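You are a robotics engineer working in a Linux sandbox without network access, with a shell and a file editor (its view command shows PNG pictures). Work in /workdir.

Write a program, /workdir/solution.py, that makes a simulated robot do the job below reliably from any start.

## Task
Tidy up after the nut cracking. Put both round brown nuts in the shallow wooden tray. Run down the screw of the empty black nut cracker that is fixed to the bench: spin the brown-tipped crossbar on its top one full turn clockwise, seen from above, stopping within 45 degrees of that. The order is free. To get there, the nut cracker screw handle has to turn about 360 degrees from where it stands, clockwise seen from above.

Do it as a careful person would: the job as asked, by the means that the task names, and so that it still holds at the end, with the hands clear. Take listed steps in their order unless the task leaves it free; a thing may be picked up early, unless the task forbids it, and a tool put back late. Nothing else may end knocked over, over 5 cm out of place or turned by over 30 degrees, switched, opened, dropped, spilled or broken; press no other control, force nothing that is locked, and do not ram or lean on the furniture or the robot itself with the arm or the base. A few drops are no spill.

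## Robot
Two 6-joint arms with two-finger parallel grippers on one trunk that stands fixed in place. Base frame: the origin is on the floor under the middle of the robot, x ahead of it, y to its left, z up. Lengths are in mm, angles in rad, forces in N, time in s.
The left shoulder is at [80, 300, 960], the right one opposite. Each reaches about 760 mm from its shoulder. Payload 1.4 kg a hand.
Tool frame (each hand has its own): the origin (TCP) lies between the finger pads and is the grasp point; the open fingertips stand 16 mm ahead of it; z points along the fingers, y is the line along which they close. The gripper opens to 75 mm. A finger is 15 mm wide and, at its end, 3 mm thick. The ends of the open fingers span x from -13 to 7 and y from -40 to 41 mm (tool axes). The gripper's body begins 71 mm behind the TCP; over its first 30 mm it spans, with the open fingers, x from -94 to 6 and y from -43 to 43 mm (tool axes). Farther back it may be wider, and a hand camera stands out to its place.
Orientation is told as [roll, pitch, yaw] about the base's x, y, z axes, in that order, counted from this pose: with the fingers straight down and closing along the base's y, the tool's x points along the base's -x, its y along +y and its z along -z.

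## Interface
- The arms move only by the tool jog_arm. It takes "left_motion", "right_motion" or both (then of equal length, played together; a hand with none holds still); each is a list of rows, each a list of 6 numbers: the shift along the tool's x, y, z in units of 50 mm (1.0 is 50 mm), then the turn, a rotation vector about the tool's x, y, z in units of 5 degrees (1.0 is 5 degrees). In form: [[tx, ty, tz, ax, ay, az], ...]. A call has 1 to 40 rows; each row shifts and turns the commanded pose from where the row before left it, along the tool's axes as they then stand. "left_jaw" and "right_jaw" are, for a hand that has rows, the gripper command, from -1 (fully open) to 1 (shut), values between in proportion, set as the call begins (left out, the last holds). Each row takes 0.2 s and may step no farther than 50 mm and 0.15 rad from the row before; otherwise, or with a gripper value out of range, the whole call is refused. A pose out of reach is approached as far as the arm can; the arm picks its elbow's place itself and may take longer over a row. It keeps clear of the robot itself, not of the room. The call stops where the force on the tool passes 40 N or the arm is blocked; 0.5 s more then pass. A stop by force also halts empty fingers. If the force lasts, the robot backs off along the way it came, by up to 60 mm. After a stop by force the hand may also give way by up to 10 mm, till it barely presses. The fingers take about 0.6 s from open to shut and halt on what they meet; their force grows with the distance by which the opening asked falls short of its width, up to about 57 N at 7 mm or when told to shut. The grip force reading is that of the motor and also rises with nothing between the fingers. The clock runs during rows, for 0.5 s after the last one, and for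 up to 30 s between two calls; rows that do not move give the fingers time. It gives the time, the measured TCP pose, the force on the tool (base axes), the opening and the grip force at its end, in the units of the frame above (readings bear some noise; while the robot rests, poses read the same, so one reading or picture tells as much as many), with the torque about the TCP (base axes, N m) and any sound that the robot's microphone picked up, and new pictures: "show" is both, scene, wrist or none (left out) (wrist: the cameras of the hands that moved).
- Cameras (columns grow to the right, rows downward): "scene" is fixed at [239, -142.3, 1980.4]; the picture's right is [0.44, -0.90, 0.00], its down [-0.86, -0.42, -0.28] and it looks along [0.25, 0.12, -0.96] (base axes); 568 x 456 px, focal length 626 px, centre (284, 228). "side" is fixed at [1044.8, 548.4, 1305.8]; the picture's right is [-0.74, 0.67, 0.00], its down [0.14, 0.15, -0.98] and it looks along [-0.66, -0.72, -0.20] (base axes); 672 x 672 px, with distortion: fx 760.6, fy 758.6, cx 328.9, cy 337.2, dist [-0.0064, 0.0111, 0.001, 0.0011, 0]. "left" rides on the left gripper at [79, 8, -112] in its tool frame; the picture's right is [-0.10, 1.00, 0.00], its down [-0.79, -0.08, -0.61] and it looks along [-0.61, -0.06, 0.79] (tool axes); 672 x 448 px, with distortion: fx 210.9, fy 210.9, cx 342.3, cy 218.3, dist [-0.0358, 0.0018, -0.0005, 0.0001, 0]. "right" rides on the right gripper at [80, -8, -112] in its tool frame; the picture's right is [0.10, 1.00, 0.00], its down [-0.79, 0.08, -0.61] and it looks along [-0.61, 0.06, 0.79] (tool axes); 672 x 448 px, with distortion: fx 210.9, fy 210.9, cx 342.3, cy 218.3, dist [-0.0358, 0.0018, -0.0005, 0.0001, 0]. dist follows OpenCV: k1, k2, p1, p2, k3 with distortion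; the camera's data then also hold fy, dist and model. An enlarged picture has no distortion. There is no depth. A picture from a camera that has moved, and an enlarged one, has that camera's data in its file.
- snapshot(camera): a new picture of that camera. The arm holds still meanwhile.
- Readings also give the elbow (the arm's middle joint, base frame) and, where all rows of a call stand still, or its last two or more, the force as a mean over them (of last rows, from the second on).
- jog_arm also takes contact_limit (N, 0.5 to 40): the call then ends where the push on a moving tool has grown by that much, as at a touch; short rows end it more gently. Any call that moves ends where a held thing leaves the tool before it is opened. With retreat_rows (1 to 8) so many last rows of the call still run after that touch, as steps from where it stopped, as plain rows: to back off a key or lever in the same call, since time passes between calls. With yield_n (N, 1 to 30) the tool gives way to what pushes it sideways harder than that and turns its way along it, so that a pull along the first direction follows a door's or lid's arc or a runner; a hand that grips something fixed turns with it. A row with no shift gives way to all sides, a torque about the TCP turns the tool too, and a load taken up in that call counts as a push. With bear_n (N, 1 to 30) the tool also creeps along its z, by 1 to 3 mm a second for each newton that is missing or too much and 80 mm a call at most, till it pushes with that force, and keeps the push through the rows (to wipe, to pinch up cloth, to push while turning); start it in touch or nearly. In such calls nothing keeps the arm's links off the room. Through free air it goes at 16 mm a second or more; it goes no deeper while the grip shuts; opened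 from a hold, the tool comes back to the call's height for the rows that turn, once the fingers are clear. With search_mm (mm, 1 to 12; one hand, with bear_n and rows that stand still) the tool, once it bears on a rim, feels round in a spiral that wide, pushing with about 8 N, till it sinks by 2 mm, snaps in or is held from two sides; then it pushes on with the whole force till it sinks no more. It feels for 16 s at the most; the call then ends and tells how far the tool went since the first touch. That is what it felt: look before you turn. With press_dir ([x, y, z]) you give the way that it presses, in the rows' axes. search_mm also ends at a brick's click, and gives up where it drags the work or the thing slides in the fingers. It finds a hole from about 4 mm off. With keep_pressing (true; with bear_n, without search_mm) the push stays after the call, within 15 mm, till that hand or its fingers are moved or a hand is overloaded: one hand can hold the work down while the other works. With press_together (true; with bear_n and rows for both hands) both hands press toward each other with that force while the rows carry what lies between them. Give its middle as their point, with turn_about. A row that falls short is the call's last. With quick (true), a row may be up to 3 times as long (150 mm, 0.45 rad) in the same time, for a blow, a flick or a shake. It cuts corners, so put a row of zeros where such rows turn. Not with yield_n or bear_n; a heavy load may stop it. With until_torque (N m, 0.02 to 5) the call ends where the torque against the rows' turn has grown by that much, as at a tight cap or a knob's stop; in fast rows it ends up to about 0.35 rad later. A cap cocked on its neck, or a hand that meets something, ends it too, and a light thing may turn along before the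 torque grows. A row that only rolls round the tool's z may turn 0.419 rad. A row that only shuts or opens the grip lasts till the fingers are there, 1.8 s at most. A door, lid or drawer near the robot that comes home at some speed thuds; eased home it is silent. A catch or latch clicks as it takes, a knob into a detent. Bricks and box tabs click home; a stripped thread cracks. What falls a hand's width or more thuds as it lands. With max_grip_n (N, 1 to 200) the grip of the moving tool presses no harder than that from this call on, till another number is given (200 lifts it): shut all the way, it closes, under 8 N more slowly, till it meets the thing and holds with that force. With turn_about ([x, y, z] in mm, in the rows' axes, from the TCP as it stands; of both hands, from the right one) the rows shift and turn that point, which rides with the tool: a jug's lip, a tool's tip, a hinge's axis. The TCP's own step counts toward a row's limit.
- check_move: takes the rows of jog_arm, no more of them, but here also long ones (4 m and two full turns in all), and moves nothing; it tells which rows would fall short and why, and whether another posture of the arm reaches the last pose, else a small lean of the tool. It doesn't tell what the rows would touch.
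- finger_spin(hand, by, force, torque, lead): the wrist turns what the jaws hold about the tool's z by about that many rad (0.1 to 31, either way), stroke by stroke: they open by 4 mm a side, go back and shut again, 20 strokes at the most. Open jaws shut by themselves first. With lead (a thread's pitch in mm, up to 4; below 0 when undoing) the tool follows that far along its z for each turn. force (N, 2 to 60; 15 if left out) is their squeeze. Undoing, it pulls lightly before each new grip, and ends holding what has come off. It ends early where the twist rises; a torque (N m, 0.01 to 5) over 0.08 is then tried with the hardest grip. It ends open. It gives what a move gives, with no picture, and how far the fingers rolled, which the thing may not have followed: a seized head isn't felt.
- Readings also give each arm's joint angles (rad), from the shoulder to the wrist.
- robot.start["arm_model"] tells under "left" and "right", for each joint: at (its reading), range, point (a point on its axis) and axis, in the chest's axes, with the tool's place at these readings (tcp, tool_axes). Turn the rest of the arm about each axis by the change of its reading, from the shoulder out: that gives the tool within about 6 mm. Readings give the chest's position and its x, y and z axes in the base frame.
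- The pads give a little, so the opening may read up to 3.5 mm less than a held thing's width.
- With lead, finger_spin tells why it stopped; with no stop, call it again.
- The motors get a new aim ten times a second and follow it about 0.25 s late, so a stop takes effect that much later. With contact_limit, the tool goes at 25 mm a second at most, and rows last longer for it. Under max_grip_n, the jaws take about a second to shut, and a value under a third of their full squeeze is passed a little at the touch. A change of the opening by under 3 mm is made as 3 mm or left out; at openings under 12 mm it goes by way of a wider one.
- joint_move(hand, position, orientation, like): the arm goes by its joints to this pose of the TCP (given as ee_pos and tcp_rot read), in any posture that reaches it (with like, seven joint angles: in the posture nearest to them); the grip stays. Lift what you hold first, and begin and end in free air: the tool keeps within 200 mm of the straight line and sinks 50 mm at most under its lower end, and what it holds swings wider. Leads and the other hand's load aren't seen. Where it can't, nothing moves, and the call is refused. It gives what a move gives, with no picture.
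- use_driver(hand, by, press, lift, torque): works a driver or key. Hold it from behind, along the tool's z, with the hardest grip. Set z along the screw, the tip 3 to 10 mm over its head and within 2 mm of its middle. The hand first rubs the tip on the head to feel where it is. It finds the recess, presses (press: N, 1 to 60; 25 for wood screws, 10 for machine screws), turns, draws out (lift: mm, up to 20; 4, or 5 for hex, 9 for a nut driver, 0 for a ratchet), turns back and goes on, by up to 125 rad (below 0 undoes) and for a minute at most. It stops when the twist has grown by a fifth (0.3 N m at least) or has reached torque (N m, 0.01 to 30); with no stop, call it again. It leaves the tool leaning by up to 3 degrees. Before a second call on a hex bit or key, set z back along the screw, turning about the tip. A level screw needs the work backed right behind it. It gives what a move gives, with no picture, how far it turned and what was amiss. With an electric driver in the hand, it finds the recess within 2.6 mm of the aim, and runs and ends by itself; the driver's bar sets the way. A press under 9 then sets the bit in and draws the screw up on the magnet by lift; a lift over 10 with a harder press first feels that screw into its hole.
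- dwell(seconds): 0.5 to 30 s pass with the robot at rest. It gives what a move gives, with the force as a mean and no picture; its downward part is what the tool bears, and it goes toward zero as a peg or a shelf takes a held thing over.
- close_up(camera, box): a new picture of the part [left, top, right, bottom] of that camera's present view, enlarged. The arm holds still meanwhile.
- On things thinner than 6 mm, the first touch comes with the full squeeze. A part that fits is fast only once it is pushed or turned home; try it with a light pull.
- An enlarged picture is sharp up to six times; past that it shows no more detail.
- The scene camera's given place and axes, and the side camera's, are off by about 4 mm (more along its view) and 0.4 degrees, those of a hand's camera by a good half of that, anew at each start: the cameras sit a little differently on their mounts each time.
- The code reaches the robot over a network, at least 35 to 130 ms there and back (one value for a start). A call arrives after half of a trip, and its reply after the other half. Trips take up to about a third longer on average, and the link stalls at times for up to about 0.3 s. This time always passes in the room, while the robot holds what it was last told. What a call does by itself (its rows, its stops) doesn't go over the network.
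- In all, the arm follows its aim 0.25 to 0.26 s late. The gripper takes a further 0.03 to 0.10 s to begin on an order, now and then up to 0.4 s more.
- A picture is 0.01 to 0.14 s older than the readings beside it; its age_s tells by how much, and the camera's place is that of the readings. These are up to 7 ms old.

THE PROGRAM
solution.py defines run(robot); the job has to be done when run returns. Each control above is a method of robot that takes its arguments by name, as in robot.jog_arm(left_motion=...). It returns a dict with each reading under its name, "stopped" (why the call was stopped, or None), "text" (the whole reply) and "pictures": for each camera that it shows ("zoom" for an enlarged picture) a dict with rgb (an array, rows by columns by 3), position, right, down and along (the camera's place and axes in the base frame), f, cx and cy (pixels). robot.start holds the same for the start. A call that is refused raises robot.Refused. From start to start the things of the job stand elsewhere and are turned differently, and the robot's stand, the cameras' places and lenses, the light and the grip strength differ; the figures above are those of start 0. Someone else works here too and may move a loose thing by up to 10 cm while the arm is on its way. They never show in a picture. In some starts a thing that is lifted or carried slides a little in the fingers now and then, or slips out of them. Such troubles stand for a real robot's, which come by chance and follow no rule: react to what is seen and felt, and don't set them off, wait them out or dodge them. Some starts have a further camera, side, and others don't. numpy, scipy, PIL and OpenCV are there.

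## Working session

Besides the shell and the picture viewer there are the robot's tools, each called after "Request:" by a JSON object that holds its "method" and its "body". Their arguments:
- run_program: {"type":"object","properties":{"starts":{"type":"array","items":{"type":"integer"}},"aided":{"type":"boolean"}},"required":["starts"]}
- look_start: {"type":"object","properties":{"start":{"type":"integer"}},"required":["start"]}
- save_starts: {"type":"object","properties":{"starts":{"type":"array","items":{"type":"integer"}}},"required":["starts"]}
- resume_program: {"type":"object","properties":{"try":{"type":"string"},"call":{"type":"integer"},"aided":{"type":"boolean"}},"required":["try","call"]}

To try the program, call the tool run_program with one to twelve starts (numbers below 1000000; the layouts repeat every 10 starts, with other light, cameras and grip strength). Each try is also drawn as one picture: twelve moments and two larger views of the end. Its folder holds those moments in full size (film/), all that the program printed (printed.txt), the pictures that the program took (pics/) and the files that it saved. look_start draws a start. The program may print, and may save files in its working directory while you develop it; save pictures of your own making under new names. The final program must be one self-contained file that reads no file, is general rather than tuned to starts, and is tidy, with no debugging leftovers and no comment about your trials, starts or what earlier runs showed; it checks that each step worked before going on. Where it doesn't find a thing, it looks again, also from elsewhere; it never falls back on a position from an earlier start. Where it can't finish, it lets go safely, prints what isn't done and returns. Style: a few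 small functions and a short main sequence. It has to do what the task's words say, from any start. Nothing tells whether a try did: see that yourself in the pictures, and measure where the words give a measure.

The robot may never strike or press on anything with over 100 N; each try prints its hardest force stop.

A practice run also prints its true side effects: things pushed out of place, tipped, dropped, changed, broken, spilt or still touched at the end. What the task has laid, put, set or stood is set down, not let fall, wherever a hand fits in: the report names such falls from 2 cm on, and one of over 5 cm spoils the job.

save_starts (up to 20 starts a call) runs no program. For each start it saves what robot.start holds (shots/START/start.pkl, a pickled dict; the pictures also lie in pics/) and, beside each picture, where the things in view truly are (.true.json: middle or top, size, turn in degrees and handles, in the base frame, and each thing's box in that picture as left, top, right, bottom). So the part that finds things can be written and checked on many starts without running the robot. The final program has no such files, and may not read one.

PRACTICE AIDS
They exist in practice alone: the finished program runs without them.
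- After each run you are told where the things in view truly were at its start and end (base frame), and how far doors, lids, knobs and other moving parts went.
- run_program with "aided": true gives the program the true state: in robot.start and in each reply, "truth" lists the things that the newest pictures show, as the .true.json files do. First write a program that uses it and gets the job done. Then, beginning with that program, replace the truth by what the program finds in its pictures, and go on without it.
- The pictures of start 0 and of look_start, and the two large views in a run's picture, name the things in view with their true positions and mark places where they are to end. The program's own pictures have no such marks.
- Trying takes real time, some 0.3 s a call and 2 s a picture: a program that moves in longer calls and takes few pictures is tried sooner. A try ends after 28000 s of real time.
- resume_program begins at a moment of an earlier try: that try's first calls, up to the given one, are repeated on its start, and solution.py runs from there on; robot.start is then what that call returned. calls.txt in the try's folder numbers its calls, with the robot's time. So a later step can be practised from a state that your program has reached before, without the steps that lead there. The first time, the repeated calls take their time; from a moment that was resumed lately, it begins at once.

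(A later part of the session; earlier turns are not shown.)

Request:
{"method": "run_program", "body": {"starts": [44,19,21,12,39,24,10,63], "aided": true}}

```text
start 44: the program ran to its end; ended at 380 s after 285 calls; force stops 0; side effects: none; picture: runs/015_start44/film.png
truly, at the start (base frame, mm): macadamia nut middle [469.0, -20.0, 891.0], turned 133.0 degrees; nut tray middle [651.0, 0.0, 892.0], turned -15.0 degrees; macadamia nut middle [475.0, -186.0, 891.0], turned -94.0 degrees; nut cracker screw handle middle [566.0, -141.0, 1035.0], turned to 45.0 degrees (shut 0.0, open 900.0); nut cracker screw foot middle [566.0, -141.0, 947.0], slid to 1.0 (shut -1.0, open 21.0); meter clear key middle [361.0, -695.0, 1071.0], slid to -0.0 (shut 0.0, open 3.0)
truly, at the end (base frame, mm): macadamia nut middle [661.0, 19.0, 895.0], turned 145.0 degrees; nut tray middle [650.0, 0.0, 892.0], turned -15.0 degrees; macadamia nut middle [618.0, 2.0, 895.0], turned -49.0 degrees; nut cracker screw handle middle [566.0, -141.0, 1035.0], turned to 403.0 degrees (shut 0.0, open 900.0); nut cracker screw foot middle [566.0, -141.0, 939.0], slid to 9.0 (shut -1.0, open 21.0); meter clear key middle [361.0, -695.0, 1071.0], slid to -0.0 (shut 0.0, open 3.0); meter seven key middle [361.0, -695.0, 1104.0], slid to -0.0 (shut 0.0, open 3.0); meter four key middle [361.0, -695.0, 1137.0], slid to -0.0 (shut 0.0, open 3.0); meter zero key middle [337.0, -719.0, 1071.0], slid to -0.0 (shut 0.0, open 3.0); meter one key middle [361.0, -695.0, 1170.0], slid to -0.0 (shut 0.0, open 3.0); meter eight key middle [337.0, -719.0, 1104.0], slid to -0.0 (shut 0.0, open 3.0); meter five key middle [337.0, -719.0, 1137.0], slid to -0.0 (shut 0.0, open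 3.0); meter two key middle [337.0, -719.0, 1170.0], slid to -0.0 (shut 0.0, open 3.0); meter enter key middle [313.0, -743.0, 1071.0], slid to -0.0 (shut 0.0, open 3.0); meter nine key middle [313.0, -743.0, 1104.0], slid to -0.0 (shut 0.0, open 3.0)
truly, parts that move: nut cracker screw handle turns from 0 (shut) to 900 (open) degrees: 45 at the start, 45 to 403 on the way, 403 at the end; nut cracker screw foot slides from -1 (shut) to 21 (open) mm: 1 at the start, 1 to 9 on the way, 9 at the end; meter clear key slides from 0 (shut) to 3 (open) mm: -0 at the start, -0 to -0 on the way, -0 at the end; meter seven key slides from 0 (shut) to 3 (open) mm: -0 at the start, -0 to -0 on the way, -0 at the end; meter zero key slides from 0 (shut) to 3 (open) mm: -0 at the start, -0 to -0 on the way, -0 at the end; meter four key slides from 0 (shut) to 3 (open) mm: -0 at the start, -0 to -0 on the way, -0 at the end; meter eight key slides from 0 (shut) to 3 (open) mm: -0 at the start, -0 to -0 on the way, -0 at the end; meter one key slides from 0 (shut) to 3 (open) mm: -0 at the start, -0 to -0 on the way, -0 at the end
FAULT MODE 0
nuts shifted [-12.  -13.4   0. ]
Trying again: putting both nuts in the tray (the nut may have been moved).

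start 19: the program ran to its end; ended at 313 s after 236 calls; force stops 0; side effects: none; picture: runs/015_start19/film.png
truly, at the start (base frame, mm): macadamia nut middle [499.0, -102.0, 891.0], turned 28.0 degrees; nut tray middle [554.0, 14.0, 892.0], turned -86.0 degrees; macadamia nut middle [461.0, -137.0, 891.0], turned 156.0 degrees; nut cracker screw handle middle [566.0, -141.0, 1035.0], turned to 45.0 degrees (shut 0.0, open 900.0); nut cracker screw foot middle [566.0, -141.0, 947.0], slid to 1.0 (shut -1.0, open 21.0); meter clear key middle [361.0, -695.0, 1071.0], slid to -0.0 (shut 0.0, open 3.0)
truly, at the end (base frame, mm): macadamia nut middle [553.0, 49.0, 895.0], turned 33.0 degrees; nut tray middle [553.0, 17.0, 892.0], turned -85.0 degrees; macadamia nut middle [569.0, 3.0, 895.0], turned -175.0 degrees; nut cracker screw handle middle [566.0, -141.0, 1035.0], turned to 408.2 degrees (shut 0.0, open 900.0); nut cracker screw foot middle [566.0, -141.0, 939.0], slid to 9.1 (shut -1.0, open 21.0); meter clear key middle [361.0, -695.0, 1071.0], slid to -0.0 (shut 0.0, open 3.0); meter seven key middle [361.0, -695.0, 1104.0], slid to -0.0 (shut 0.0, open 3.0); meter four key middle [361.0, -695.0, 1137.0], slid to -0.0 (shut 0.0, open 3.0); meter zero key middle [337.0, -719.0, 1071.0], slid to -0.0 (shut 0.0, open 3.0); meter one key middle [361.0, -695.0, 1170.0], slid to -0.0 (shut 0.0, open 3.0); meter eight key middle [337.0, -719.0, 1104.0], slid to -0.0 (shut 0.0, open 3.0); meter five key middle [337.0, -719.0, 1137.0], slid to -0.0 (shut 0.0, open 3.0); meter enter key middle [313.0, -743.0, 1071.0], slid to -0.0 (shut 0.0, open 3.0); meter two key middle [337.0, -719.0, 1170.0], slid to -0.0 (shut 0.0, open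 3.0)
truly, parts that move: nut cracker screw handle turns from 0 (shut) to 900 (open) degrees: 45 at the start, 45 to 408.2 on the way, 408.2 at the end; nut cracker screw foot slides from -1 (shut) to 21 (open) mm: 1 at the start, 1 to 9.1 on the way, 9.1 at the end; meter clear key slides from 0 (shut) to 3 (open) mm: -0 at the start, -0 to -0 on the way, -0 at the end; meter seven key slides from 0 (shut) to 3 (open) mm: -0 at the start, -0 to -0 on the way, -0 at the end; meter zero key slides from 0 (shut) to 3 (open) mm: -0 at the start, -0 to -0 on the way, -0 at the end; meter four key slides from 0 (shut) to 3 (open) mm: -0 at the start, -0 to -0 on the way, -0 at the end; meter eight key slides from 0 (shut) to 3 (open) mm: -0 at the start, -0 to -0 on the way, -0 at the end; meter one key slides from 0 (shut) to 3 (open) mm: -0 at the start, -0 to -0 on the way, -0 at the end
FAULT MODE 1
nuts shifted [-12.4  32.7   0. ]
Trying again: putting both nuts in the tray (the nut may have been moved).

start 21: the program ran to its end; ended at 242 s after 242 calls; force stops 0; side effects: none; picture: runs/015_start21/film.png
truly, at the start (base frame, mm): macadamia nut middle [631.0, -9.0, 891.0], turned 95.0 degrees; nut tray middle [683.0, 137.0, 892.0], turned -2.0 degrees; macadamia nut middle [585.0, -105.0, 891.0], turned 159.0 degrees; nut cracker screw handle middle [700.0, 0.0, 1035.0], turned to 45.0 degrees (shut 0.0, open 900.0); rechargeable battery middle [650.0, 404.0, 887.0], turned -95.0 degrees; rechargeable battery middle [650.0, 444.0, 887.0], turned -82.0 degrees; rechargeable battery middle [650.0, 484.0, 887.0], turned -96.0 degrees; empty drink can middle [570.0, 660.0, 937.0], turned 166.0 degrees; wind-up lantern switch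 middle [794.0, 200.0, 920.0], slid to -0.0 (shut 0.0, open 3.0); nut cracker screw foot middle [700.0, 0.0, 947.0], slid to 1.0 (shut -1.0, open 21.0); battery charger middle [820.0, 400.0, 895.0], turned -90.0 degrees; empty drink can middle [670.0, 650.0, 937.0], turned -112.0 degrees
truly, at the end (base frame, mm): macadamia nut middle [700.0, 131.0, 895.0], turned 109.0 degrees; nut tray middle [683.0, 137.0, 892.0], turned -2.0 degrees; macadamia nut middle [585.0, -105.0, 891.0], turned 159.0 degrees; nut cracker screw handle middle [700.0, 0.0, 1035.0], turned to 45.0 degrees (shut 0.0, open 900.0); rechargeable battery middle [650.0, 404.0, 887.0], turned -95.0 degrees; rechargeable battery middle [650.0, 444.0, 887.0], turned -82.0 degrees; rechargeable battery middle [650.0, 484.0, 887.0], turned -96.0 degrees
truly, parts that move: nut cracker screw handle turns from 0 (shut) to 900 (open) degrees: 45 at the start, 45 to 45 on the way, 45 at the end; wind-up lantern switch slides from 0 (shut) to 3 (open) mm: -0 at the start, -0 to -0 on the way, -0 at the end; nut cracker screw foot slides from -1 (shut) to 21 (open) mm: 1 at the start, 1 to 1 on the way, 1 at the end; wind-up lantern crank turns from 0 (shut) to 360 (open) degrees: -0 at the start, -0 to -0 on the way, -0 at the end; bottom left spares cabinet drawer slides from 0 (shut) to 125 (open) mm: 0 at the start, 0 to 0 on the way, 0 at the end
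FAULT MODE 1
nuts shifted [35.   0.3  0. ]
Trying again: putting both nuts in the tray (no hand can bring a nut to the tray).
Trying again: putting both nuts in the tray (no hand can bring a nut to the tray).
Trying again: putting both nuts in the tray (no hand can bring a nut to the tray).
Trying again: putting both nuts in the tray (no hand can bring a nut to the tray).
Trying again: putting both nuts in the tray (no hand can bring a nut to the tray).
Trying again: putting both nuts in the tray (no hand can bring a nut to the tray).
Trying again: putting both nuts in the tray (no hand can bring a nut to the tray).
Trying again: putting both nuts in the tray (no hand can bring a nut to the tray).
Trying again: putting both nuts in the tray (no hand can bring a nut to the tray).
Trying again: putting both nuts in the tray (no hand can bring a nut to the tray).
Trying again: putting both nuts in the tray (no hand can bring a nut to the tray).
Not done: putting both nuts in the tray (no hand can bring a nut to the tray).
Trying again: running the screw down (the left hand is held up).
Trying again: running the screw down (the left hand is held up).
Trying again: running the screw down (the left hand is held up).
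Not done: running the screw down (the left hand is held up).

start 12: the program ran to its end; ended at 389 s after 298 calls; force stops 0; side effects: none; picture: runs/015_start12/film.png
truly, at the start (base frame, mm): macadamia nut middle [448.0, -114.0, 891.0], turned -96.0 degrees; nut tray middle [588.0, 35.0, 892.0], turned 59.0 degrees; macadamia nut middle [421.0, -203.0, 891.0], turned 123.0 degrees; nut cracker screw handle middle [601.0, -177.0, 1035.0], turned to 45.0 degrees (shut 0.0, open 900.0); nut cracker screw foot middle [601.0, -177.0, 947.0], slid to 1.0 (shut -1.0, open 21.0); rechargeable battery middle [751.0, 45.0, 887.0], turned -140.0 degrees; inverter power switch middle [293.0, -732.0, 784.0], turned to 24.0 degrees (shut 0.0, open 24.0); rechargeable battery middle [780.0, 73.0, 887.0], turned -127.0 degrees
truly, at the end (base frame, mm): macadamia nut middle [591.0, 19.0, 895.0], turned -79.0 degrees; nut tray middle [587.0, 34.0, 892.0], turned 59.0 degrees; macadamia nut middle [584.0, 79.0, 895.0], turned 143.0 degrees; nut cracker screw handle middle [601.0, -177.0, 1035.0], turned to 403.4 degrees (shut 0.0, open 900.0); nut cracker screw foot middle [601.0, -177.0, 939.0], slid to 9.0 (shut -1.0, open 21.0); meter clear key middle [396.0, -730.0, 1071.0], slid to -0.0 (shut 0.0, open 3.0); meter seven key middle [396.0, -730.0, 1104.0], slid to -0.0 (shut 0.0, open 3.0)
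truly, parts that move: nut cracker screw handle turns from 0 (shut) to 900 (open) degrees: 45 at the start, 45 to 403.4 on the way, 403.4 at the end; nut cracker screw foot slides from -1 (shut) to 21 (open) mm: 1 at the start, 1 to 9 on the way, 9 at the end; inverter power switch turns from 0 (shut) to 24 (open) degrees: 24 at the start, 24 to 24 on the way, 24 at the end; meter clear key slides from 0 (shut) to 3 (open) mm: -0 at the start, -0 to -0 on the way, -0 at the end; wind-up lantern crank turns from 0 (shut) to 360 (open) degrees: -0 at the start, -0 to -0 on the way, -0 at the end; wind-up lantern switch slides from 0 (shut) to 3 (open) mm: -0 at the start, -0 to -0 on the way, -0 at the end; meter seven key slides from 0 (shut) to 3 (open) mm: -0 at the start, -0 to -0 on the way, -0 at the end; bottom right spares cabinet drawer slides from 0 (shut) to 125 (open) mm: 0 at the start, 0 to 0 on the way, 0 at the end
FAULT MODE 2
tray shifted [-17.9 -57.3   0. ]
Trying again: putting both nuts in the tray (the tray is not where it was seen).
tray shifted [-17.9 -57.3   0. ]
Trying again: putting both nuts in the tray (the tray is not where it was seen).

start 39: the program ran to its end; ended at 373 s after 284 calls; force stops 0; side effects: none; picture: runs/015_start39/film.png
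truly, at the start (base frame, mm): macadamia nut middle [499.0, -102.0, 891.0], turned 28.0 degrees; nut tray middle [554.0, 14.0, 892.0], turned -86.0 degrees; macadamia nut middle [461.0, -137.0, 891.0], turned 156.0 degrees; nut cracker screw handle middle [566.0, -141.0, 1035.0], turned to 45.0 degrees (shut 0.0, open 900.0); nut cracker screw foot middle [566.0, -141.0, 947.0], slid to 1.0 (shut -1.0, open 21.0); inverter power switch middle [258.0, -696.0, 784.0], turned to 24.0 degrees (shut 0.0, open 24.0)
truly, at the end (base frame, mm): macadamia nut middle [553.0, 43.0, 895.0], turned 36.0 degrees; nut tray middle [554.0, 14.0, 892.0], turned -85.0 degrees; macadamia nut middle [566.0, -3.0, 895.0], turned -175.0 degrees; nut cracker screw handle middle [566.0, -141.0, 1035.0], turned to 405.9 degrees (shut 0.0, open 900.0); nut cracker screw foot middle [566.0, -141.0, 939.0], slid to 9.0 (shut -1.0, open 21.0)
truly, parts that move: nut cracker screw handle turns from 0 (shut) to 900 (open) degrees: 45 at the start, 45 to 405.9 on the way, 405.9 at the end; nut cracker screw foot slides from -1 (shut) to 21 (open) mm: 1 at the start, 1 to 9 on the way, 9 at the end; inverter power switch turns from 0 (shut) to 24 (open) degrees: 24 at the start, 24 to 24 on the way, 24 at the end; bottom right spares cabinet drawer slides from 0 (shut) to 125 (open) mm: 0 at the start, 0 to 0 on the way, 0 at the end; wind-up lantern crank turns from 0 (shut) to 360 (open) degrees: -0 at the start, -0 to -0 on the way, -0 at the end; wind-up lantern switch slides from 0 (shut) to 3 (open) mm: -0 at the start, -0 to -0 on the way, -0 at the end; bottom third spares cabinet drawer slides from 0 (shut) to 125 (open) mm: 0 at the start, 0 to 0 on the way, 0 at the end; bottom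 second spares cabinet drawer slides from 0 (shut) to 125 (open) mm: 0 at the start, 0 to 0 on the way, 0 at the end
FAULT MODE 2
tray shifted [-57.3  17.8   0. ]
Trying again: putting both nuts in the tray (the tray is not where it was seen).
tray shifted [-57.3  17.8   0. ]
Trying again: putting both nuts in the tray (the tray is not where it was seen).

start 24: the program ran to its end; ended at 410 s after 302 calls; force stops 0; side effects: none; picture: runs/015_start24/film.png
truly, at the start (base frame, mm): macadamia nut middle [469.0, -20.0, 891.0], turned 133.0 degrees; nut tray middle [651.0, 0.0, 892.0], turned -15.0 degrees; macadamia nut middle [475.0, -186.0, 891.0], turned -94.0 degrees; nut cracker screw handle middle [566.0, -141.0, 1035.0], turned to 45.0 degrees (shut 0.0, open 900.0); nut cracker screw foot middle [566.0, -141.0, 947.0], slid to 1.0 (shut -1.0, open 21.0); inverter power switch middle [258.0, -696.0, 784.0], turned to 24.0 degrees (shut 0.0, open 24.0); meter clear key middle [361.0, -695.0, 1071.0], slid to -0.0 (shut 0.0, open 3.0)
truly, at the end (base frame, mm): macadamia nut middle [654.0, -4.0, 895.0], turned 144.0 degrees; nut tray middle [651.0, 0.0, 892.0], turned -15.0 degrees; macadamia nut middle [623.0, 6.0, 895.0], turned -70.0 degrees; nut cracker screw handle middle [566.0, -141.0, 1035.0], turned to 404.4 degrees (shut 0.0, open 900.0); nut cracker screw foot middle [566.0, -141.0, 939.0], slid to 9.0 (shut -1.0, open 21.0); meter clear key middle [361.0, -695.0, 1071.0], slid to -0.0 (shut 0.0, open 3.0); meter seven key middle [361.0, -695.0, 1104.0], slid to -0.0 (shut 0.0, open 3.0); meter four key middle [361.0, -695.0, 1137.0], slid to -0.0 (shut 0.0, open 3.0); meter zero key middle [337.0,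 -719.0, 1071.0], slid to -0.0 (shut 0.0, open 3.0); meter one key middle [361.0, -695.0, 1170.0], slid to -0.0 (shut 0.0, open 3.0); meter eight key middle [337.0, -719.0, 1104.0], slid to -0.0 (shut 0.0, open 3.0); meter five key middle [337.0, -719.0, 1137.0], slid to -0.0 (shut 0.0, open 3.0); bottom right spares cabinet drawer middle [597.0, -407.0, 1329.0], slid to 0.0 (shut 0.0, open 125.0); meter two key middle [337.0, -719.0, 1170.0], slid to -0.0 (shut 0.0, open 3.0); meter enter key middle [313.0, -743.0, 1071.0], slid to -0.0 (shut 0.0, open 3.0)
truly, parts that move: nut cracker screw handle turns from 0 (shut) to 900 (open) degrees: 45 at the start, 45 to 404.4 on the way, 404.4 at the end; nut cracker screw foot slides from -1 (shut) to 21 (open) mm: 1 at the start, 1 to 9 on the way, 9 at the end; inverter power switch turns from 0 (shut) to 24 (open) degrees: 24 at the start, 24 to 24 on the way, 24 at the end; meter clear key slides from 0 (shut) to 3 (open) mm: -0 at the start, -0 to -0 on the way, -0 at the end; meter seven key slides from 0 (shut) to 3 (open) mm: -0 at the start, -0 to -0 on the way, -0 at the end; meter zero key slides from 0 (shut) to 3 (open) mm: -0 at the start, -0 to -0 on the way, -0 at the end; meter four key slides from 0 (shut) to 3 (open) mm: -0 at the start, -0 to -0 on the way, -0 at the end; meter eight key slides from 0 (shut) to 3 (open) mm: -0 at the start, -0 to -0 on the way, -0 at the end
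FAULT MODE 3
dropped at [443.    2.8 936.  -36.3  39.1]
Trying again: putting both nuts in the tray (injected slip).

start 10: the program ran to its end; ended at 336 s after 259 calls; force stops 0; side effects: none; picture: runs/015_start10/film.png
truly, at the start (base frame, mm): macadamia nut middle [518.0, -223.0, 891.0], turned -173.0 degrees; nut tray middle [558.0, -19.0, 892.0], turned 164.0 degrees; macadamia nut middle [478.0, -125.0, 891.0], turned -121.0 degrees; nut cracker screw handle middle [636.0, -141.0, 1035.0], turned to 45.0 degrees (shut 0.0, open 900.0); nut cracker screw foot middle [636.0, -141.0, 947.0], slid to 1.0 (shut -1.0, open 21.0); meter clear key middle [432.0, -695.0, 1071.0], slid to -0.0 (shut 0.0, open 3.0); rechargeable battery middle [777.0, 70.0, 887.0], turned -140.0 degrees
truly, at the end (base frame, mm): macadamia nut middle [539.0, -8.0, 895.0], turned 164.0 degrees; nut tray middle [558.0, -19.0, 892.0], turned 164.0 degrees; macadamia nut middle [588.0, -30.0, 895.0], turned -98.0 degrees; nut cracker screw handle middle [636.0, -141.0, 1035.0], turned to 406.5 degrees (shut 0.0, open 900.0); nut cracker screw foot middle [636.0, -141.0, 939.0], slid to 9.0 (shut -1.0, open 21.0); meter clear key middle [432.0, -695.0, 1071.0], slid to -0.0 (shut 0.0, open 3.0); meter seven key middle [432.0, -695.0, 1104.0], slid to -0.0 (shut 0.0, open 3.0); meter four key middle [432.0, -695.0, 1137.0], slid to -0.0 (shut 0.0, open 3.0); meter zero key middle [407.0, -719.0, 1071.0], slid to -0.0 (shut 0.0, open 3.0); meter eight key middle [407.0, -719.0, 1104.0], slid to -0.0 (shut 0.0, open 3.0); meter one key middle [432.0, -695.0, 1170.0], slid to -0.0 (shut 0.0, open 3.0); meter five key middle [407.0, -719.0, 1137.0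], slid to -0.0 (shut 0.0, open 3.0); meter enter key middle [383.0, -743.0, 1071.0], slid to -0.0 (shut 0.0, open 3.0)
truly, parts that move: nut cracker screw handle turns from 0 (shut) to 900 (open) degrees: 45 at the start, 45 to 406.5 on the way, 406.5 at the end; nut cracker screw foot slides from -1 (shut) to 21 (open) mm: 1 at the start, 1 to 9 on the way, 9 at the end; meter clear key slides from 0 (shut) to 3 (open) mm: -0 at the start, -0 to -0 on the way, -0 at the end; meter seven key slides from 0 (shut) to 3 (open) mm: -0 at the start, -0 to -0 on the way, -0 at the end; meter zero key slides from 0 (shut) to 3 (open) mm: -0 at the start, -0 to -0 on the way, -0 at the end; meter four key slides from 0 (shut) to 3 (open) mm: -0 at the start, -0 to -0 on the way, -0 at the end; meter eight key slides from 0 (shut) to 3 (open) mm: -0 at the start, -0 to -0 on the way, -0 at the end; meter one key slides from 0 (shut) to 3 (open) mm: -0 at the start, -0 to -0 on the way, -0 at the end
FAULT MODE 4
dropped at [496.5 -96.8 942.    4.5  37. ]
Trying again: putting both nuts in the tray (injected slip).

start 63: the program ran to its end; ended at 318 s after 242 calls; force stops 0; side effects: none; picture: runs/015_start63/film.png
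truly, at the start (base frame, mm): macadamia nut middle [369.0, 291.0, 891.0], turned 141.0 degrees; nut tray middle [475.0, 503.0, 892.0], turned -66.0 degrees; macadamia nut middle [437.0, 255.0, 891.0], turned -136.0 degrees; nut cracker screw handle middle [500.0, 350.0, 1035.0], turned to 45.0 degrees (shut 0.0, open 900.0); inverter mute button middle [676.0, -315.0, 785.0], slid to -0.0 (shut 0.0, open 3.0); inverter power switch middle [675.0, -260.0, 784.0], turned to 24.0 degrees (shut 0.0, open 24.0); nut cracker screw foot middle [500.0, 350.0, 947.0], slid to 1.0 (shut -1.0, open 21.0); rechargeable battery middle [450.0, 671.0, 887.0], turned -95.0 degrees; rechargeable battery middle [450.0, 711.0, 887.0], turned -82.0 degrees; rechargeable battery middle [450.0, 751.0, 887.0], turned -96.0 degrees; wind-up lantern switch middle [594.0, 550.0, 920.0], slid to -0.0 (shut 0.0, open 3.0); meter enter key middle [746.0, -254.0, 1071.0], slid to -0.0 (shut 0.0, open 3.0); meter zero key middle [746.0, -220.0, 1071.0], slid to -0.0 (shut 0.0, open 3.0); meter clear key middle [746.0, -186.0, 1071.0], slid to -0.0 (shut 0.0, open 3.0); meter nine key middle [746.0, -254.0, 1104.0], slid to -0.0 (shut 0.0, open 3.0); wind-up lantern crank middle [650.0, 464.0, 990.0], turned to -0.0 degrees (shut 0.0, open 360.0)
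truly, at the end (base frame, mm): macadamia nut middle [466.0, 515.0, 895.0], turned 172.0 degrees; nut tray middle [475.0, 503.0, 892.0], turned -66.0 degrees; macadamia nut middle [488.0, 474.0, 896.0], turned 86.0 degrees; nut cracker screw handle middle [500.0, 350.0, 1035.0], turned to 409.5 degrees (shut 0.0, open 900.0); nut cracker screw foot middle [500.0, 350.0, 939.0], slid to 9.1 (shut -1.0, open 21.0); wind-up lantern crank middle [650.0, 464.0, 990.0], turned to -0.0 degrees (shut 0.0, open 360.0); wind-up lantern switch middle [594.0, 550.0, 920.0], slid to -0.0 (shut 0.0, open 3.0); rechargeable battery middle [450.0, 671.0, 887.0], turned -95.0 degrees; wind-up lantern middle [650.0, 550.0, 1002.0], turned -90.0 degrees; inverter mute button middle [676.0, -315.0, 785.0], slid to -0.0 (shut 0.0, open 3.0); inverter power switch middle [675.0, -260.0, 784.0], turned to 24.0 degrees (shut 0.0, open 24.0)
truly, parts that move: nut cracker screw handle turns from 0 (shut) to 900 (open) degrees: 45 at the start, 45 to 409.5 on the way, 409.5 at the end; inverter mute button slides from 0 (shut) to 3 (open) mm: -0 at the start, -0 to -0 on the way, -0 at the end; inverter power switch turns from 0 (shut) to 24 (open) degrees: 24 at the start, 24 to 24 on the way, 24 at the end; nut cracker screw foot slides from -1 (shut) to 21 (open) mm: 1 at the start, 1 to 9.1 on the way, 9.1 at the end; wind-up lantern switch slides from 0 (shut) to 3 (open) mm: -0 at the start, -0 to -0 on the way, -0 at the end; meter enter key slides from 0 (shut) to 3 (open) mm: -0 at the start, -0 to -0 on the way, -0 at the end; meter zero key slides from 0 (shut) to 3 (open) mm: -0 at the start, -0 to -0 on the way, -0 at the end; meter clear key slides from 0 (shut) to 3 (open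) mm: -0 at the start, -0 to -0 on the way, -0 at the end
FAULT MODE 4
dropped at [403.2 384.2 943.7 -16.8  32. ]
Trying again: putting both nuts in the tray (injected slip).
```

```bash
cd /workdir; grep -v "^CALIB\|corr\|TRAY_MOVED\|FIT" runs/015_start21/log.txt | cut -c1-190 | awk '/SURVEY/{n++} n>=1' | awk '/SURVEY/{m++; if(m>3) next} /no hand can/{k++; if(k>1) next} {print}' | head -110
```

```text
SURVEY (array([ 886.,  395., 1034.]), 0.0, 4.0, array([689.7, 132.7, 905. ]), 178.0, [array([636. , -14.5, 891.5]), array([895.9, 410.3, 903.5])])
PRINT FAULT MODE 1
PRINT nuts shifted [35.   0.3  0. ]
PRINT Trying again: putting both nuts in the tray (no hand can bring a nut to the tray).
SURVEY (array([ 886.,  395., 1034.]), 0.0, 4.0, array([691.7, 132.6, 905. ]), 178.0, [array([636. , -14.5, 891.5]), array([896. , 410.1, 903.5])])
   34 l n4 [ 289.4  300.2 1020.4    0.1   30.3]  w37.4 g0 F [-0.  0.  1.]   
  go [437.7 156.5 982.5 -14.2  38.7] [585.9  12.8 944.7 -28.6  47. ] (20, 6)
   36 l n6 [366.2 223.1 997.4  -8.   34.5] [-4.1  1.3 -2.4 -0.3 -0.4] w37.4 g0 F [-4.  2. -1.]   
   38 l n6 [453.4 145.2 982.1 -14.9  39.7] [2.3 1.7 3.  0.6 0.3] w37.4 g0 F [-5.  3. -2.]   
   39 l n5 [518.9  78.7 964.  -21.9  43.2] [ 0.4  0.6  2.1  0.2 -0. ] w37.4 g0 F [-4.  2.  0.]   
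   41 l n5 [588.9  11.4 948.8 -28.4  48. ] [ 3.  -1.4  4.1  0.2  1. ] w37.4 g0 F [-9.  5. -2.]   
 TIPS 0.77 [-2.1  5.1  6. ]
 SIGHT3 0.82 [-9.4 -3.4 10.8] dist 193
SIGHT (True, array([-9.4, -3.4, 10.8]))
  go  [614.8  -2.9 914.  -28.6  47. ] (5, 3)
   43 l n4 [606.9   4.  925.9 -28.9  47.4] [-0.9 -0.7  1.6 -0.3 -0.1] w37.4 g0 F [ 4. -2.  2.]   
   44 l n3 [614.   -2.  913.6 -28.9  47. ] [-0.9  0.9 -0.4 -0.2 -0. ] w37.4 g0 F [-8.  5. -2.]   
 SIGHT4 0.75 [-0.5 -0.3 -1.5] dist 165
SIGHT (True, array([-9.9, -3.6,  9.4]))
  go  [630.9 -11.7 901.  -28.6  47. ] (5, 3)
   46 l n5 [630.8 -11.5 900.3 -28.9  47. ] [-0.1  0.2 -0.6 -0.3 -0. ] w37.4 g0 F [-11.   6.   0.]   
 SIGHT5 0.90 [ 2.4 -1.4 -1.4] dist 147
SIGHT (True, array([-7.5, -5.1,  7.9]))
  go  [630.9 -11.7 901.  -28.6  47. ] (5, 3)
   46 l n1 [628.6 -10.7 901.7 -28.4  46.6] [-2.2  1.   0.7  0.2 -0.4] w37.4 g0 F [-10.   7.   0.]   
  go  [630.9 -11.7 897.  -28.6  47. ] (3, 4.5)
   48 l n2 [629.1 -11.  901.5 -28.4  46.2] [-1.7  0.7  4.5  0.2 -0.8] w37.4 g0 F [-10.   6.   1.]   
   48 l n2 [630.  -10.9 901.2 -28.3  46.5] [-0.4  0.6  3.1  0.3 -0.3] w37.4 g0 F [-6.  2.  6.]   
   50 l n4 [633.1 -11.4 897.8 -28.1  47.5]  w25.0 g27 F [0. 0. 5.]   
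  go  [593.2   8.9 937.  -28.6  47. ] (6, 8)
   52 l n5 [619.7  -5.1 899.5 -28.5  47.7] [  6.6  -3.8 -17.9  -0.2   0.5] w25.0 g27 F [ 5. -4. -1.]   
   54 l n5 [588.7   9.7 930.7 -29.   45.3] [-4.5  0.8 -6.3 -0.4 -1.7] w25.0 g26 F [13. -7.  1.]   
  go [604.5   3.  933.2 -21.8  47.7] [690.3 136.4 935.8 -14.6  50. ] (7, 6)
   56 l n6 [613.2  19.1 947.6 -21.1  49.1] [-2.5 -1.3 14.  -0.3  1.1] w25.0 g27 F [-2.  0.  0.]   
   57 l n5 [635.7  49.4 934.9 -19.   48.5] [ 1.4 -0.   0.7  0.2 -0. ] w25.0 g26 F [-12.   5.  -3.]   
   59 l n5 [652.1  77.7 935.3 -17.5  49.2] [-0.8 -0.7  0.6  0.2  0.2] w25.0 g26 F [ 0. -1. -0.]   
   60 l n5 [672.6 107.6 934.4 -16.3  49.5] [ 1.   0.2 -0.9 -0.2  0. ] w25.0 g27 F [-16.   4.  -4.]   
   62 l n5 [690.4 136.7 936.  -14.7  50.1] [ 0.2  0.3  0.1 -0.1  0.1] w25.0 g26 F [-1. -0.  0.]   
  go  [700.8 133.6 899.1 -14.6  50. ] (4, 5)
   64 l n5 [694.9 135.5 916.7 -14.7  49.5] [-0.7  0.3 -0.9 -0.  -0.5] w25.0 g26 F [-5.  1.  0.]   
   65 l n5 [702.3 133.7 902.4 -14.6  50.4] [ 1.5  0.   3.2 -0.1  0.4] w25.0 g27 F [-4.  1.  0.]   
   67 l n4 [702.3 133.9 902.4 -14.5  50.4]  w37.8 g0 F [-3.  1.  0.]   
  go  [688.9 137.4 946.2 -14.5  50.4] (9, 10)
   68 l n6 [689.  136.9 924.8 -14.7  48.8] [  0.1  -0.5 -21.5  -0.1  -1.6] w37.8 g0 F [ 4. -1. -1.]   
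   69 l n2 [689.1 137.2 945.2 -14.6  50.3] [ 0.2 -0.1  4.3 -0.   0.3] w37.8 g0 F [ 8. -3.  1.]   
 SIGHT6 0.87 [ 0.2 -3.2 -2. ] dist 166
SIGHT (True, array([-7.4, -8.3, 10.2]))
  go [489.7 218.5 982.6  -7.3  40.2] [ 290.2  299.9 1020.     0.    30. ] (20,)
   72 l n6 [580.7 179.  969.8 -11.   45.1] [ 0.4 -2.6  4.2 -0.4  0.3] w37.8 g0 F [ 8. -2.  2.]   
   73 l n6 [473.6 225.2 987.3  -6.7  39.8] [ 2.1 -0.8  1.3 -0.   0.6] w37.8 g0 F [ 3. -2.  0.]   
   75 l n5 [ 381.5  264.  1005.6   -2.9   34.8] [0.7 1.1 2.6 0.4 0.2] w37.8 g0 F [ 3. -2.  3.]   
   76 l n5 [ 289.7  300.8 1021.     0.3   30.3] [-0.5  0.9  1.   0.3  0.3] w37.8 g0 F [-0. -2.  1.]   
SURVEY (array([ 886.,  395., 1034.]), 0.0, 4.0, array([690.7, 132.7, 905. ]), 178.0, [array([706.5, 124.2, 896. ]), array([896. , 410.1, 903.5])])
  go [ 247.5  385.3 1020.5    0.2   30.2] [ 205.2  469.9 1020.     0.    30. ] (20,)
   88 l n5 [ 245.6  386.1 1018.6    0.2   29.7] [-1.8  0.7 -1.9  0.  -0.4] w37.8 g0 F [ 0. -2. -3.]   
   90 l n5 [ 204.6  468.  1020.    -0.1   29.4] [-0.6 -1.9 -0.  -0.1 -0.6] w37.8 g0 F [ 1. -2. -3.]   
  go [ 247.2 -385.  1019.8    0.    30.1] [ 205.2 -470.1 1020.     0.    30. ] (20,)
   92 r n5 [ 246.8 -384.1 1020.3   -0.1   30.7] [-0.4  0.9  0.5 -0.1  0.6] w74.9 g0 F [-0.  2. -3.]   
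   93 r n5 [ 204.7 -468.4 1018.     0.4   29.7] [-0.5  1.7 -2.   0.4 -0.3] w74.9 g0 F [ 1.  4. -3.]   
  go [ 247.4  383.9 1020.    -0.    29.7] [ 290.2  299.9 1020.     0.    30. ] (20,)
   96 l n5 [ 247.1  384.7 1022.6   -0.5   30.3] [-0.3  0.7  2.6 -0.5  0.6] w37.8 g0 F [-1.  3.  2.]   
   98 l n5 [ 286.   299.9 1016.5    0.2   29.2] [-4.2 -0.  -3.5  0.2 -0.8] w37.8 g0 F [-2.  2. -3.]   
  go [ 247.4 -384.2 1019.     0.2   29.9] [ 290.2 -300.1 1020.     0.    30. ] (20,)
   100 r n5 [ 246.5 -386.8 1021.5    0.3   29.6] [-0.9 -2.6  2.5  0.1 -0.2] w74.9 g0 F [-0. -2.  2.]   
   101 r n5 [ 288.6 -300.2 1016.6    0.    29.6] [-1.6 -0.1 -3.4  0.  -0.4] w74.9 g0 F [-3. -2. -4.]   
  go [ 245.6  384.9 1018.2    0.1   29.6] [ 205.2  469.9 1020.     0.    30. ] (20,)
   118 l n5 [ 249.6  387.1 1020.2    0.5   30.5] [4.  2.2 1.9 0.4 0.9] w37.8 g0 F [ 0. -3. -1.]   
   120 l n5 [ 205.3  468.5 1020.1   -0.2   29.8] [ 0.1 -1.4  0.1 -0.2 -0.2] w37.8 g0 F [-2. -3. -5.]   
  go [ 246.9 -385.1 1018.3    0.    29.8] [ 205.2 -470.1 1020.     0.    30. ] (20,)
   122 r n5 [ 251.1 -384.7 1022.    -0.2   31. ] [ 4.2  0.4  3.7 -0.2  1.2] w74.9 g0 F [2. 2. 1.]   
   124 r n5 [ 203.8 -469.1 1015.4   -0.1   29.4] [-1.4  1.  -4.6 -0.1 -0.6] w74.9 g0 F [-0.  4. -5.]   
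  go [ 247.8  384.2 1020.    -0.1   29.9] [ 290.2  299.9 1020.     0.    30. ] (20,)
   126 l n5 [ 246.8  383.9 1021.9   -0.3   29.8] [-0.9 -0.3  1.8 -0.1 -0.1] w37.8 g0 F [-1.  3.  2.]   
   128 l n5 [ 288.2  300.7 1014.8   -0.    29.4] [-2.   0.8 -5.2 -0.  -0.6] w37.8 g0 F [-4.  2. -5.]   
  go [ 247.  -384.6 1017.7   -0.    29.7] [ 290.2 -300.1 1020.     0.    30. ] (20,)
   130 r n5 [ 248.2 -386.2 1020.3    0.    29.8] [ 1.2 -1.6  2.6  0.1  0.1] w74.9 g0 F [-1. -1. -1.]   
   132 r n5 [ 287.6 -298.9 1017.1    0.1   29.2] [-2.6  1.2 -2.9  0.1 -0.8] w74.9 g0 F [-2. -2. -4.]   
FOLLOW_BAR (0.0, 0.0)
PUSH left 7 107
   165 l n4 [ 291.   300.4 1017.1    0.1   29.8]  w0.0 g41 F [-1. -0. -2.]   
  go [ 525.3  340.4 1055.3    3.4   53.9] [ 827.7  388.3 1078.9    6.6   78. ] (20, 5)
   167 l n6 [ 395.7  318.1 1032.8    1.6   40.4] [-3.4 -0.8 -1.9  0.  -0.5] w0.0 g41 F [-5. -1. -4.]   
   169 l n6 [ 507.3  336.4 1056.5    3.    52.4] [ 0.  -1.   4.1 -0.1  0.4] w0.0 g41 F [-5. -2. -4.]   
   171 l n6 [ 616.5  355.5 1071.5    4.2   63.1] [ 1.1 -0.3  1.5 -0.4 -0.1] w0.0 g40 F [-9. -1. -4.]   
   173 l n6 [ 723.   373.5 1091.3    5.8   75. ] [-0.6 -0.8  3.7 -0.3  0.7] w0.0 g41 F [-11.  -1.  -4.]   
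   174 l n6 [ 767.9  381.4 1101.9    6.5   79.7] [-59.8  -6.9  22.9  -0.1   1.7] w0.0 g41 F [-9. -1. -2.]   REACH
PRINT Trying again: running the screw down (the left hand is held up).
EASE [ 59.8   6.9 -22.9   0.1  -1.7]
   176 l n6 [ 712.9  375.9 1115.3    6.8   79.9] [ 4.8  1.4 -9.5  0.4 -1.5] w0.0 g41 F [4. 1. 3.]   
  go [ 501.6  337.9 1067.6    3.4   55. ] [ 290.2  299.9 1020.     0.    30. ] (20,)
   178 l n6 [ 597.1  356.7 1085.6    5.5   66.3] [-0.5  1.5 -3.7  0.6 -0. ] w0.0 g41 F [ 1.  1. -1.]   
   180 l n6 [ 481.7  338.9 1066.9    3.2   53.1] [-0.6  4.4  3.6  0.1  0.4] w0.0 g40 F [2. 1. 2.]   
   181 l n5 [ 386.   315.3 1041.3    1.1   41.3] [-0.3 -1.9 -0.4 -0.4 -0. ] w0.0 g40 F [-2.  2. -1.]   
   183 l n5 [ 290.3  299.3 1021.7   -0.1   30.2] [ 0.1 -0.6  1.7 -0.1  0.2] w0.0 g41 F [1. 1. 2.]   
FOLLOW_BAR (0.0, 0.0)
PUSH left 7 107
   185 l n4 [ 290.2  299.1 1021.7   -0.1   30.2]  w0.0 g41 F [2. 1. 2.]   
  go [ 524.9  339.8 1057.6    3.2   54.1] [ 827.7  388.3 1078.9    6.6   78. ] (20, 5)
   187 l n6 [ 392.1  316.2 1033.1    1.7   40. ] [-6.4 -1.7 -5.2  0.3 -1.2] w0.0 g41 F [1. 1. 1.]   
   188 l n6 [ 505.9  336.4 1058.     2.9   52.2] [-1.  -0.3  3.2 -0.1 -0.1] w0.0 g41 F [-5. -1. -4.]   
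   190 l n6 [ 615.7  355.1 1076.1    4.1   63.6] [ 0.5 -0.3  4.7 -0.5  0.3] w0.0 g41 F [-9. -2. -4.]   
   192 l n6 [ 725.7  373.3 1093.4    6.2   75.3] [ 2.2 -0.9  5.4  0.1  1. ] w0.0 g40 F [-13.  -1.  -5.]   
   193 l n6 [ 767.8  380.9 1112.     6.5   81.1] [-59.9  -7.4  33.   -0.1   3.1] w0.0 g40 F [-2. -1.  0.]   REACH
PRINT Trying again: running the screw down (the left hand is held up).
EASE [ 57.2   8.7 -43.1   0.4  -4.3]
   195 l n6 [ 716.8  374.5 1129.7    6.4   81.4] [  6.2   2.3 -25.4   0.3  -4. ] w0.0 g41 F [12.  2.  4.]   
  go [ 503.5  337.2 1074.8    3.2   55.7] [ 290.2  299.9 1020.     0.    30. ] (20,)
   197 l n6 [ 614.7  358.3 1103.3    5.2   69.5] [4.6 2.4 1.  0.5 0.9] w0.0 g42 F [7. 1. 3.]   
   199 l n6 [ 502.   337.7 1075.7    3.2   56.3] [-1.5  0.5  0.8  0.   0.6] w0.0 g41 F [4. 1. 3.]   
   201 l n6 [ 394.1  317.5 1048.1    1.2   42.5] [-2.7 -1.1  0.6 -0.4 -0.3] w0.0 g41 F [5. 0. 4.]   
```

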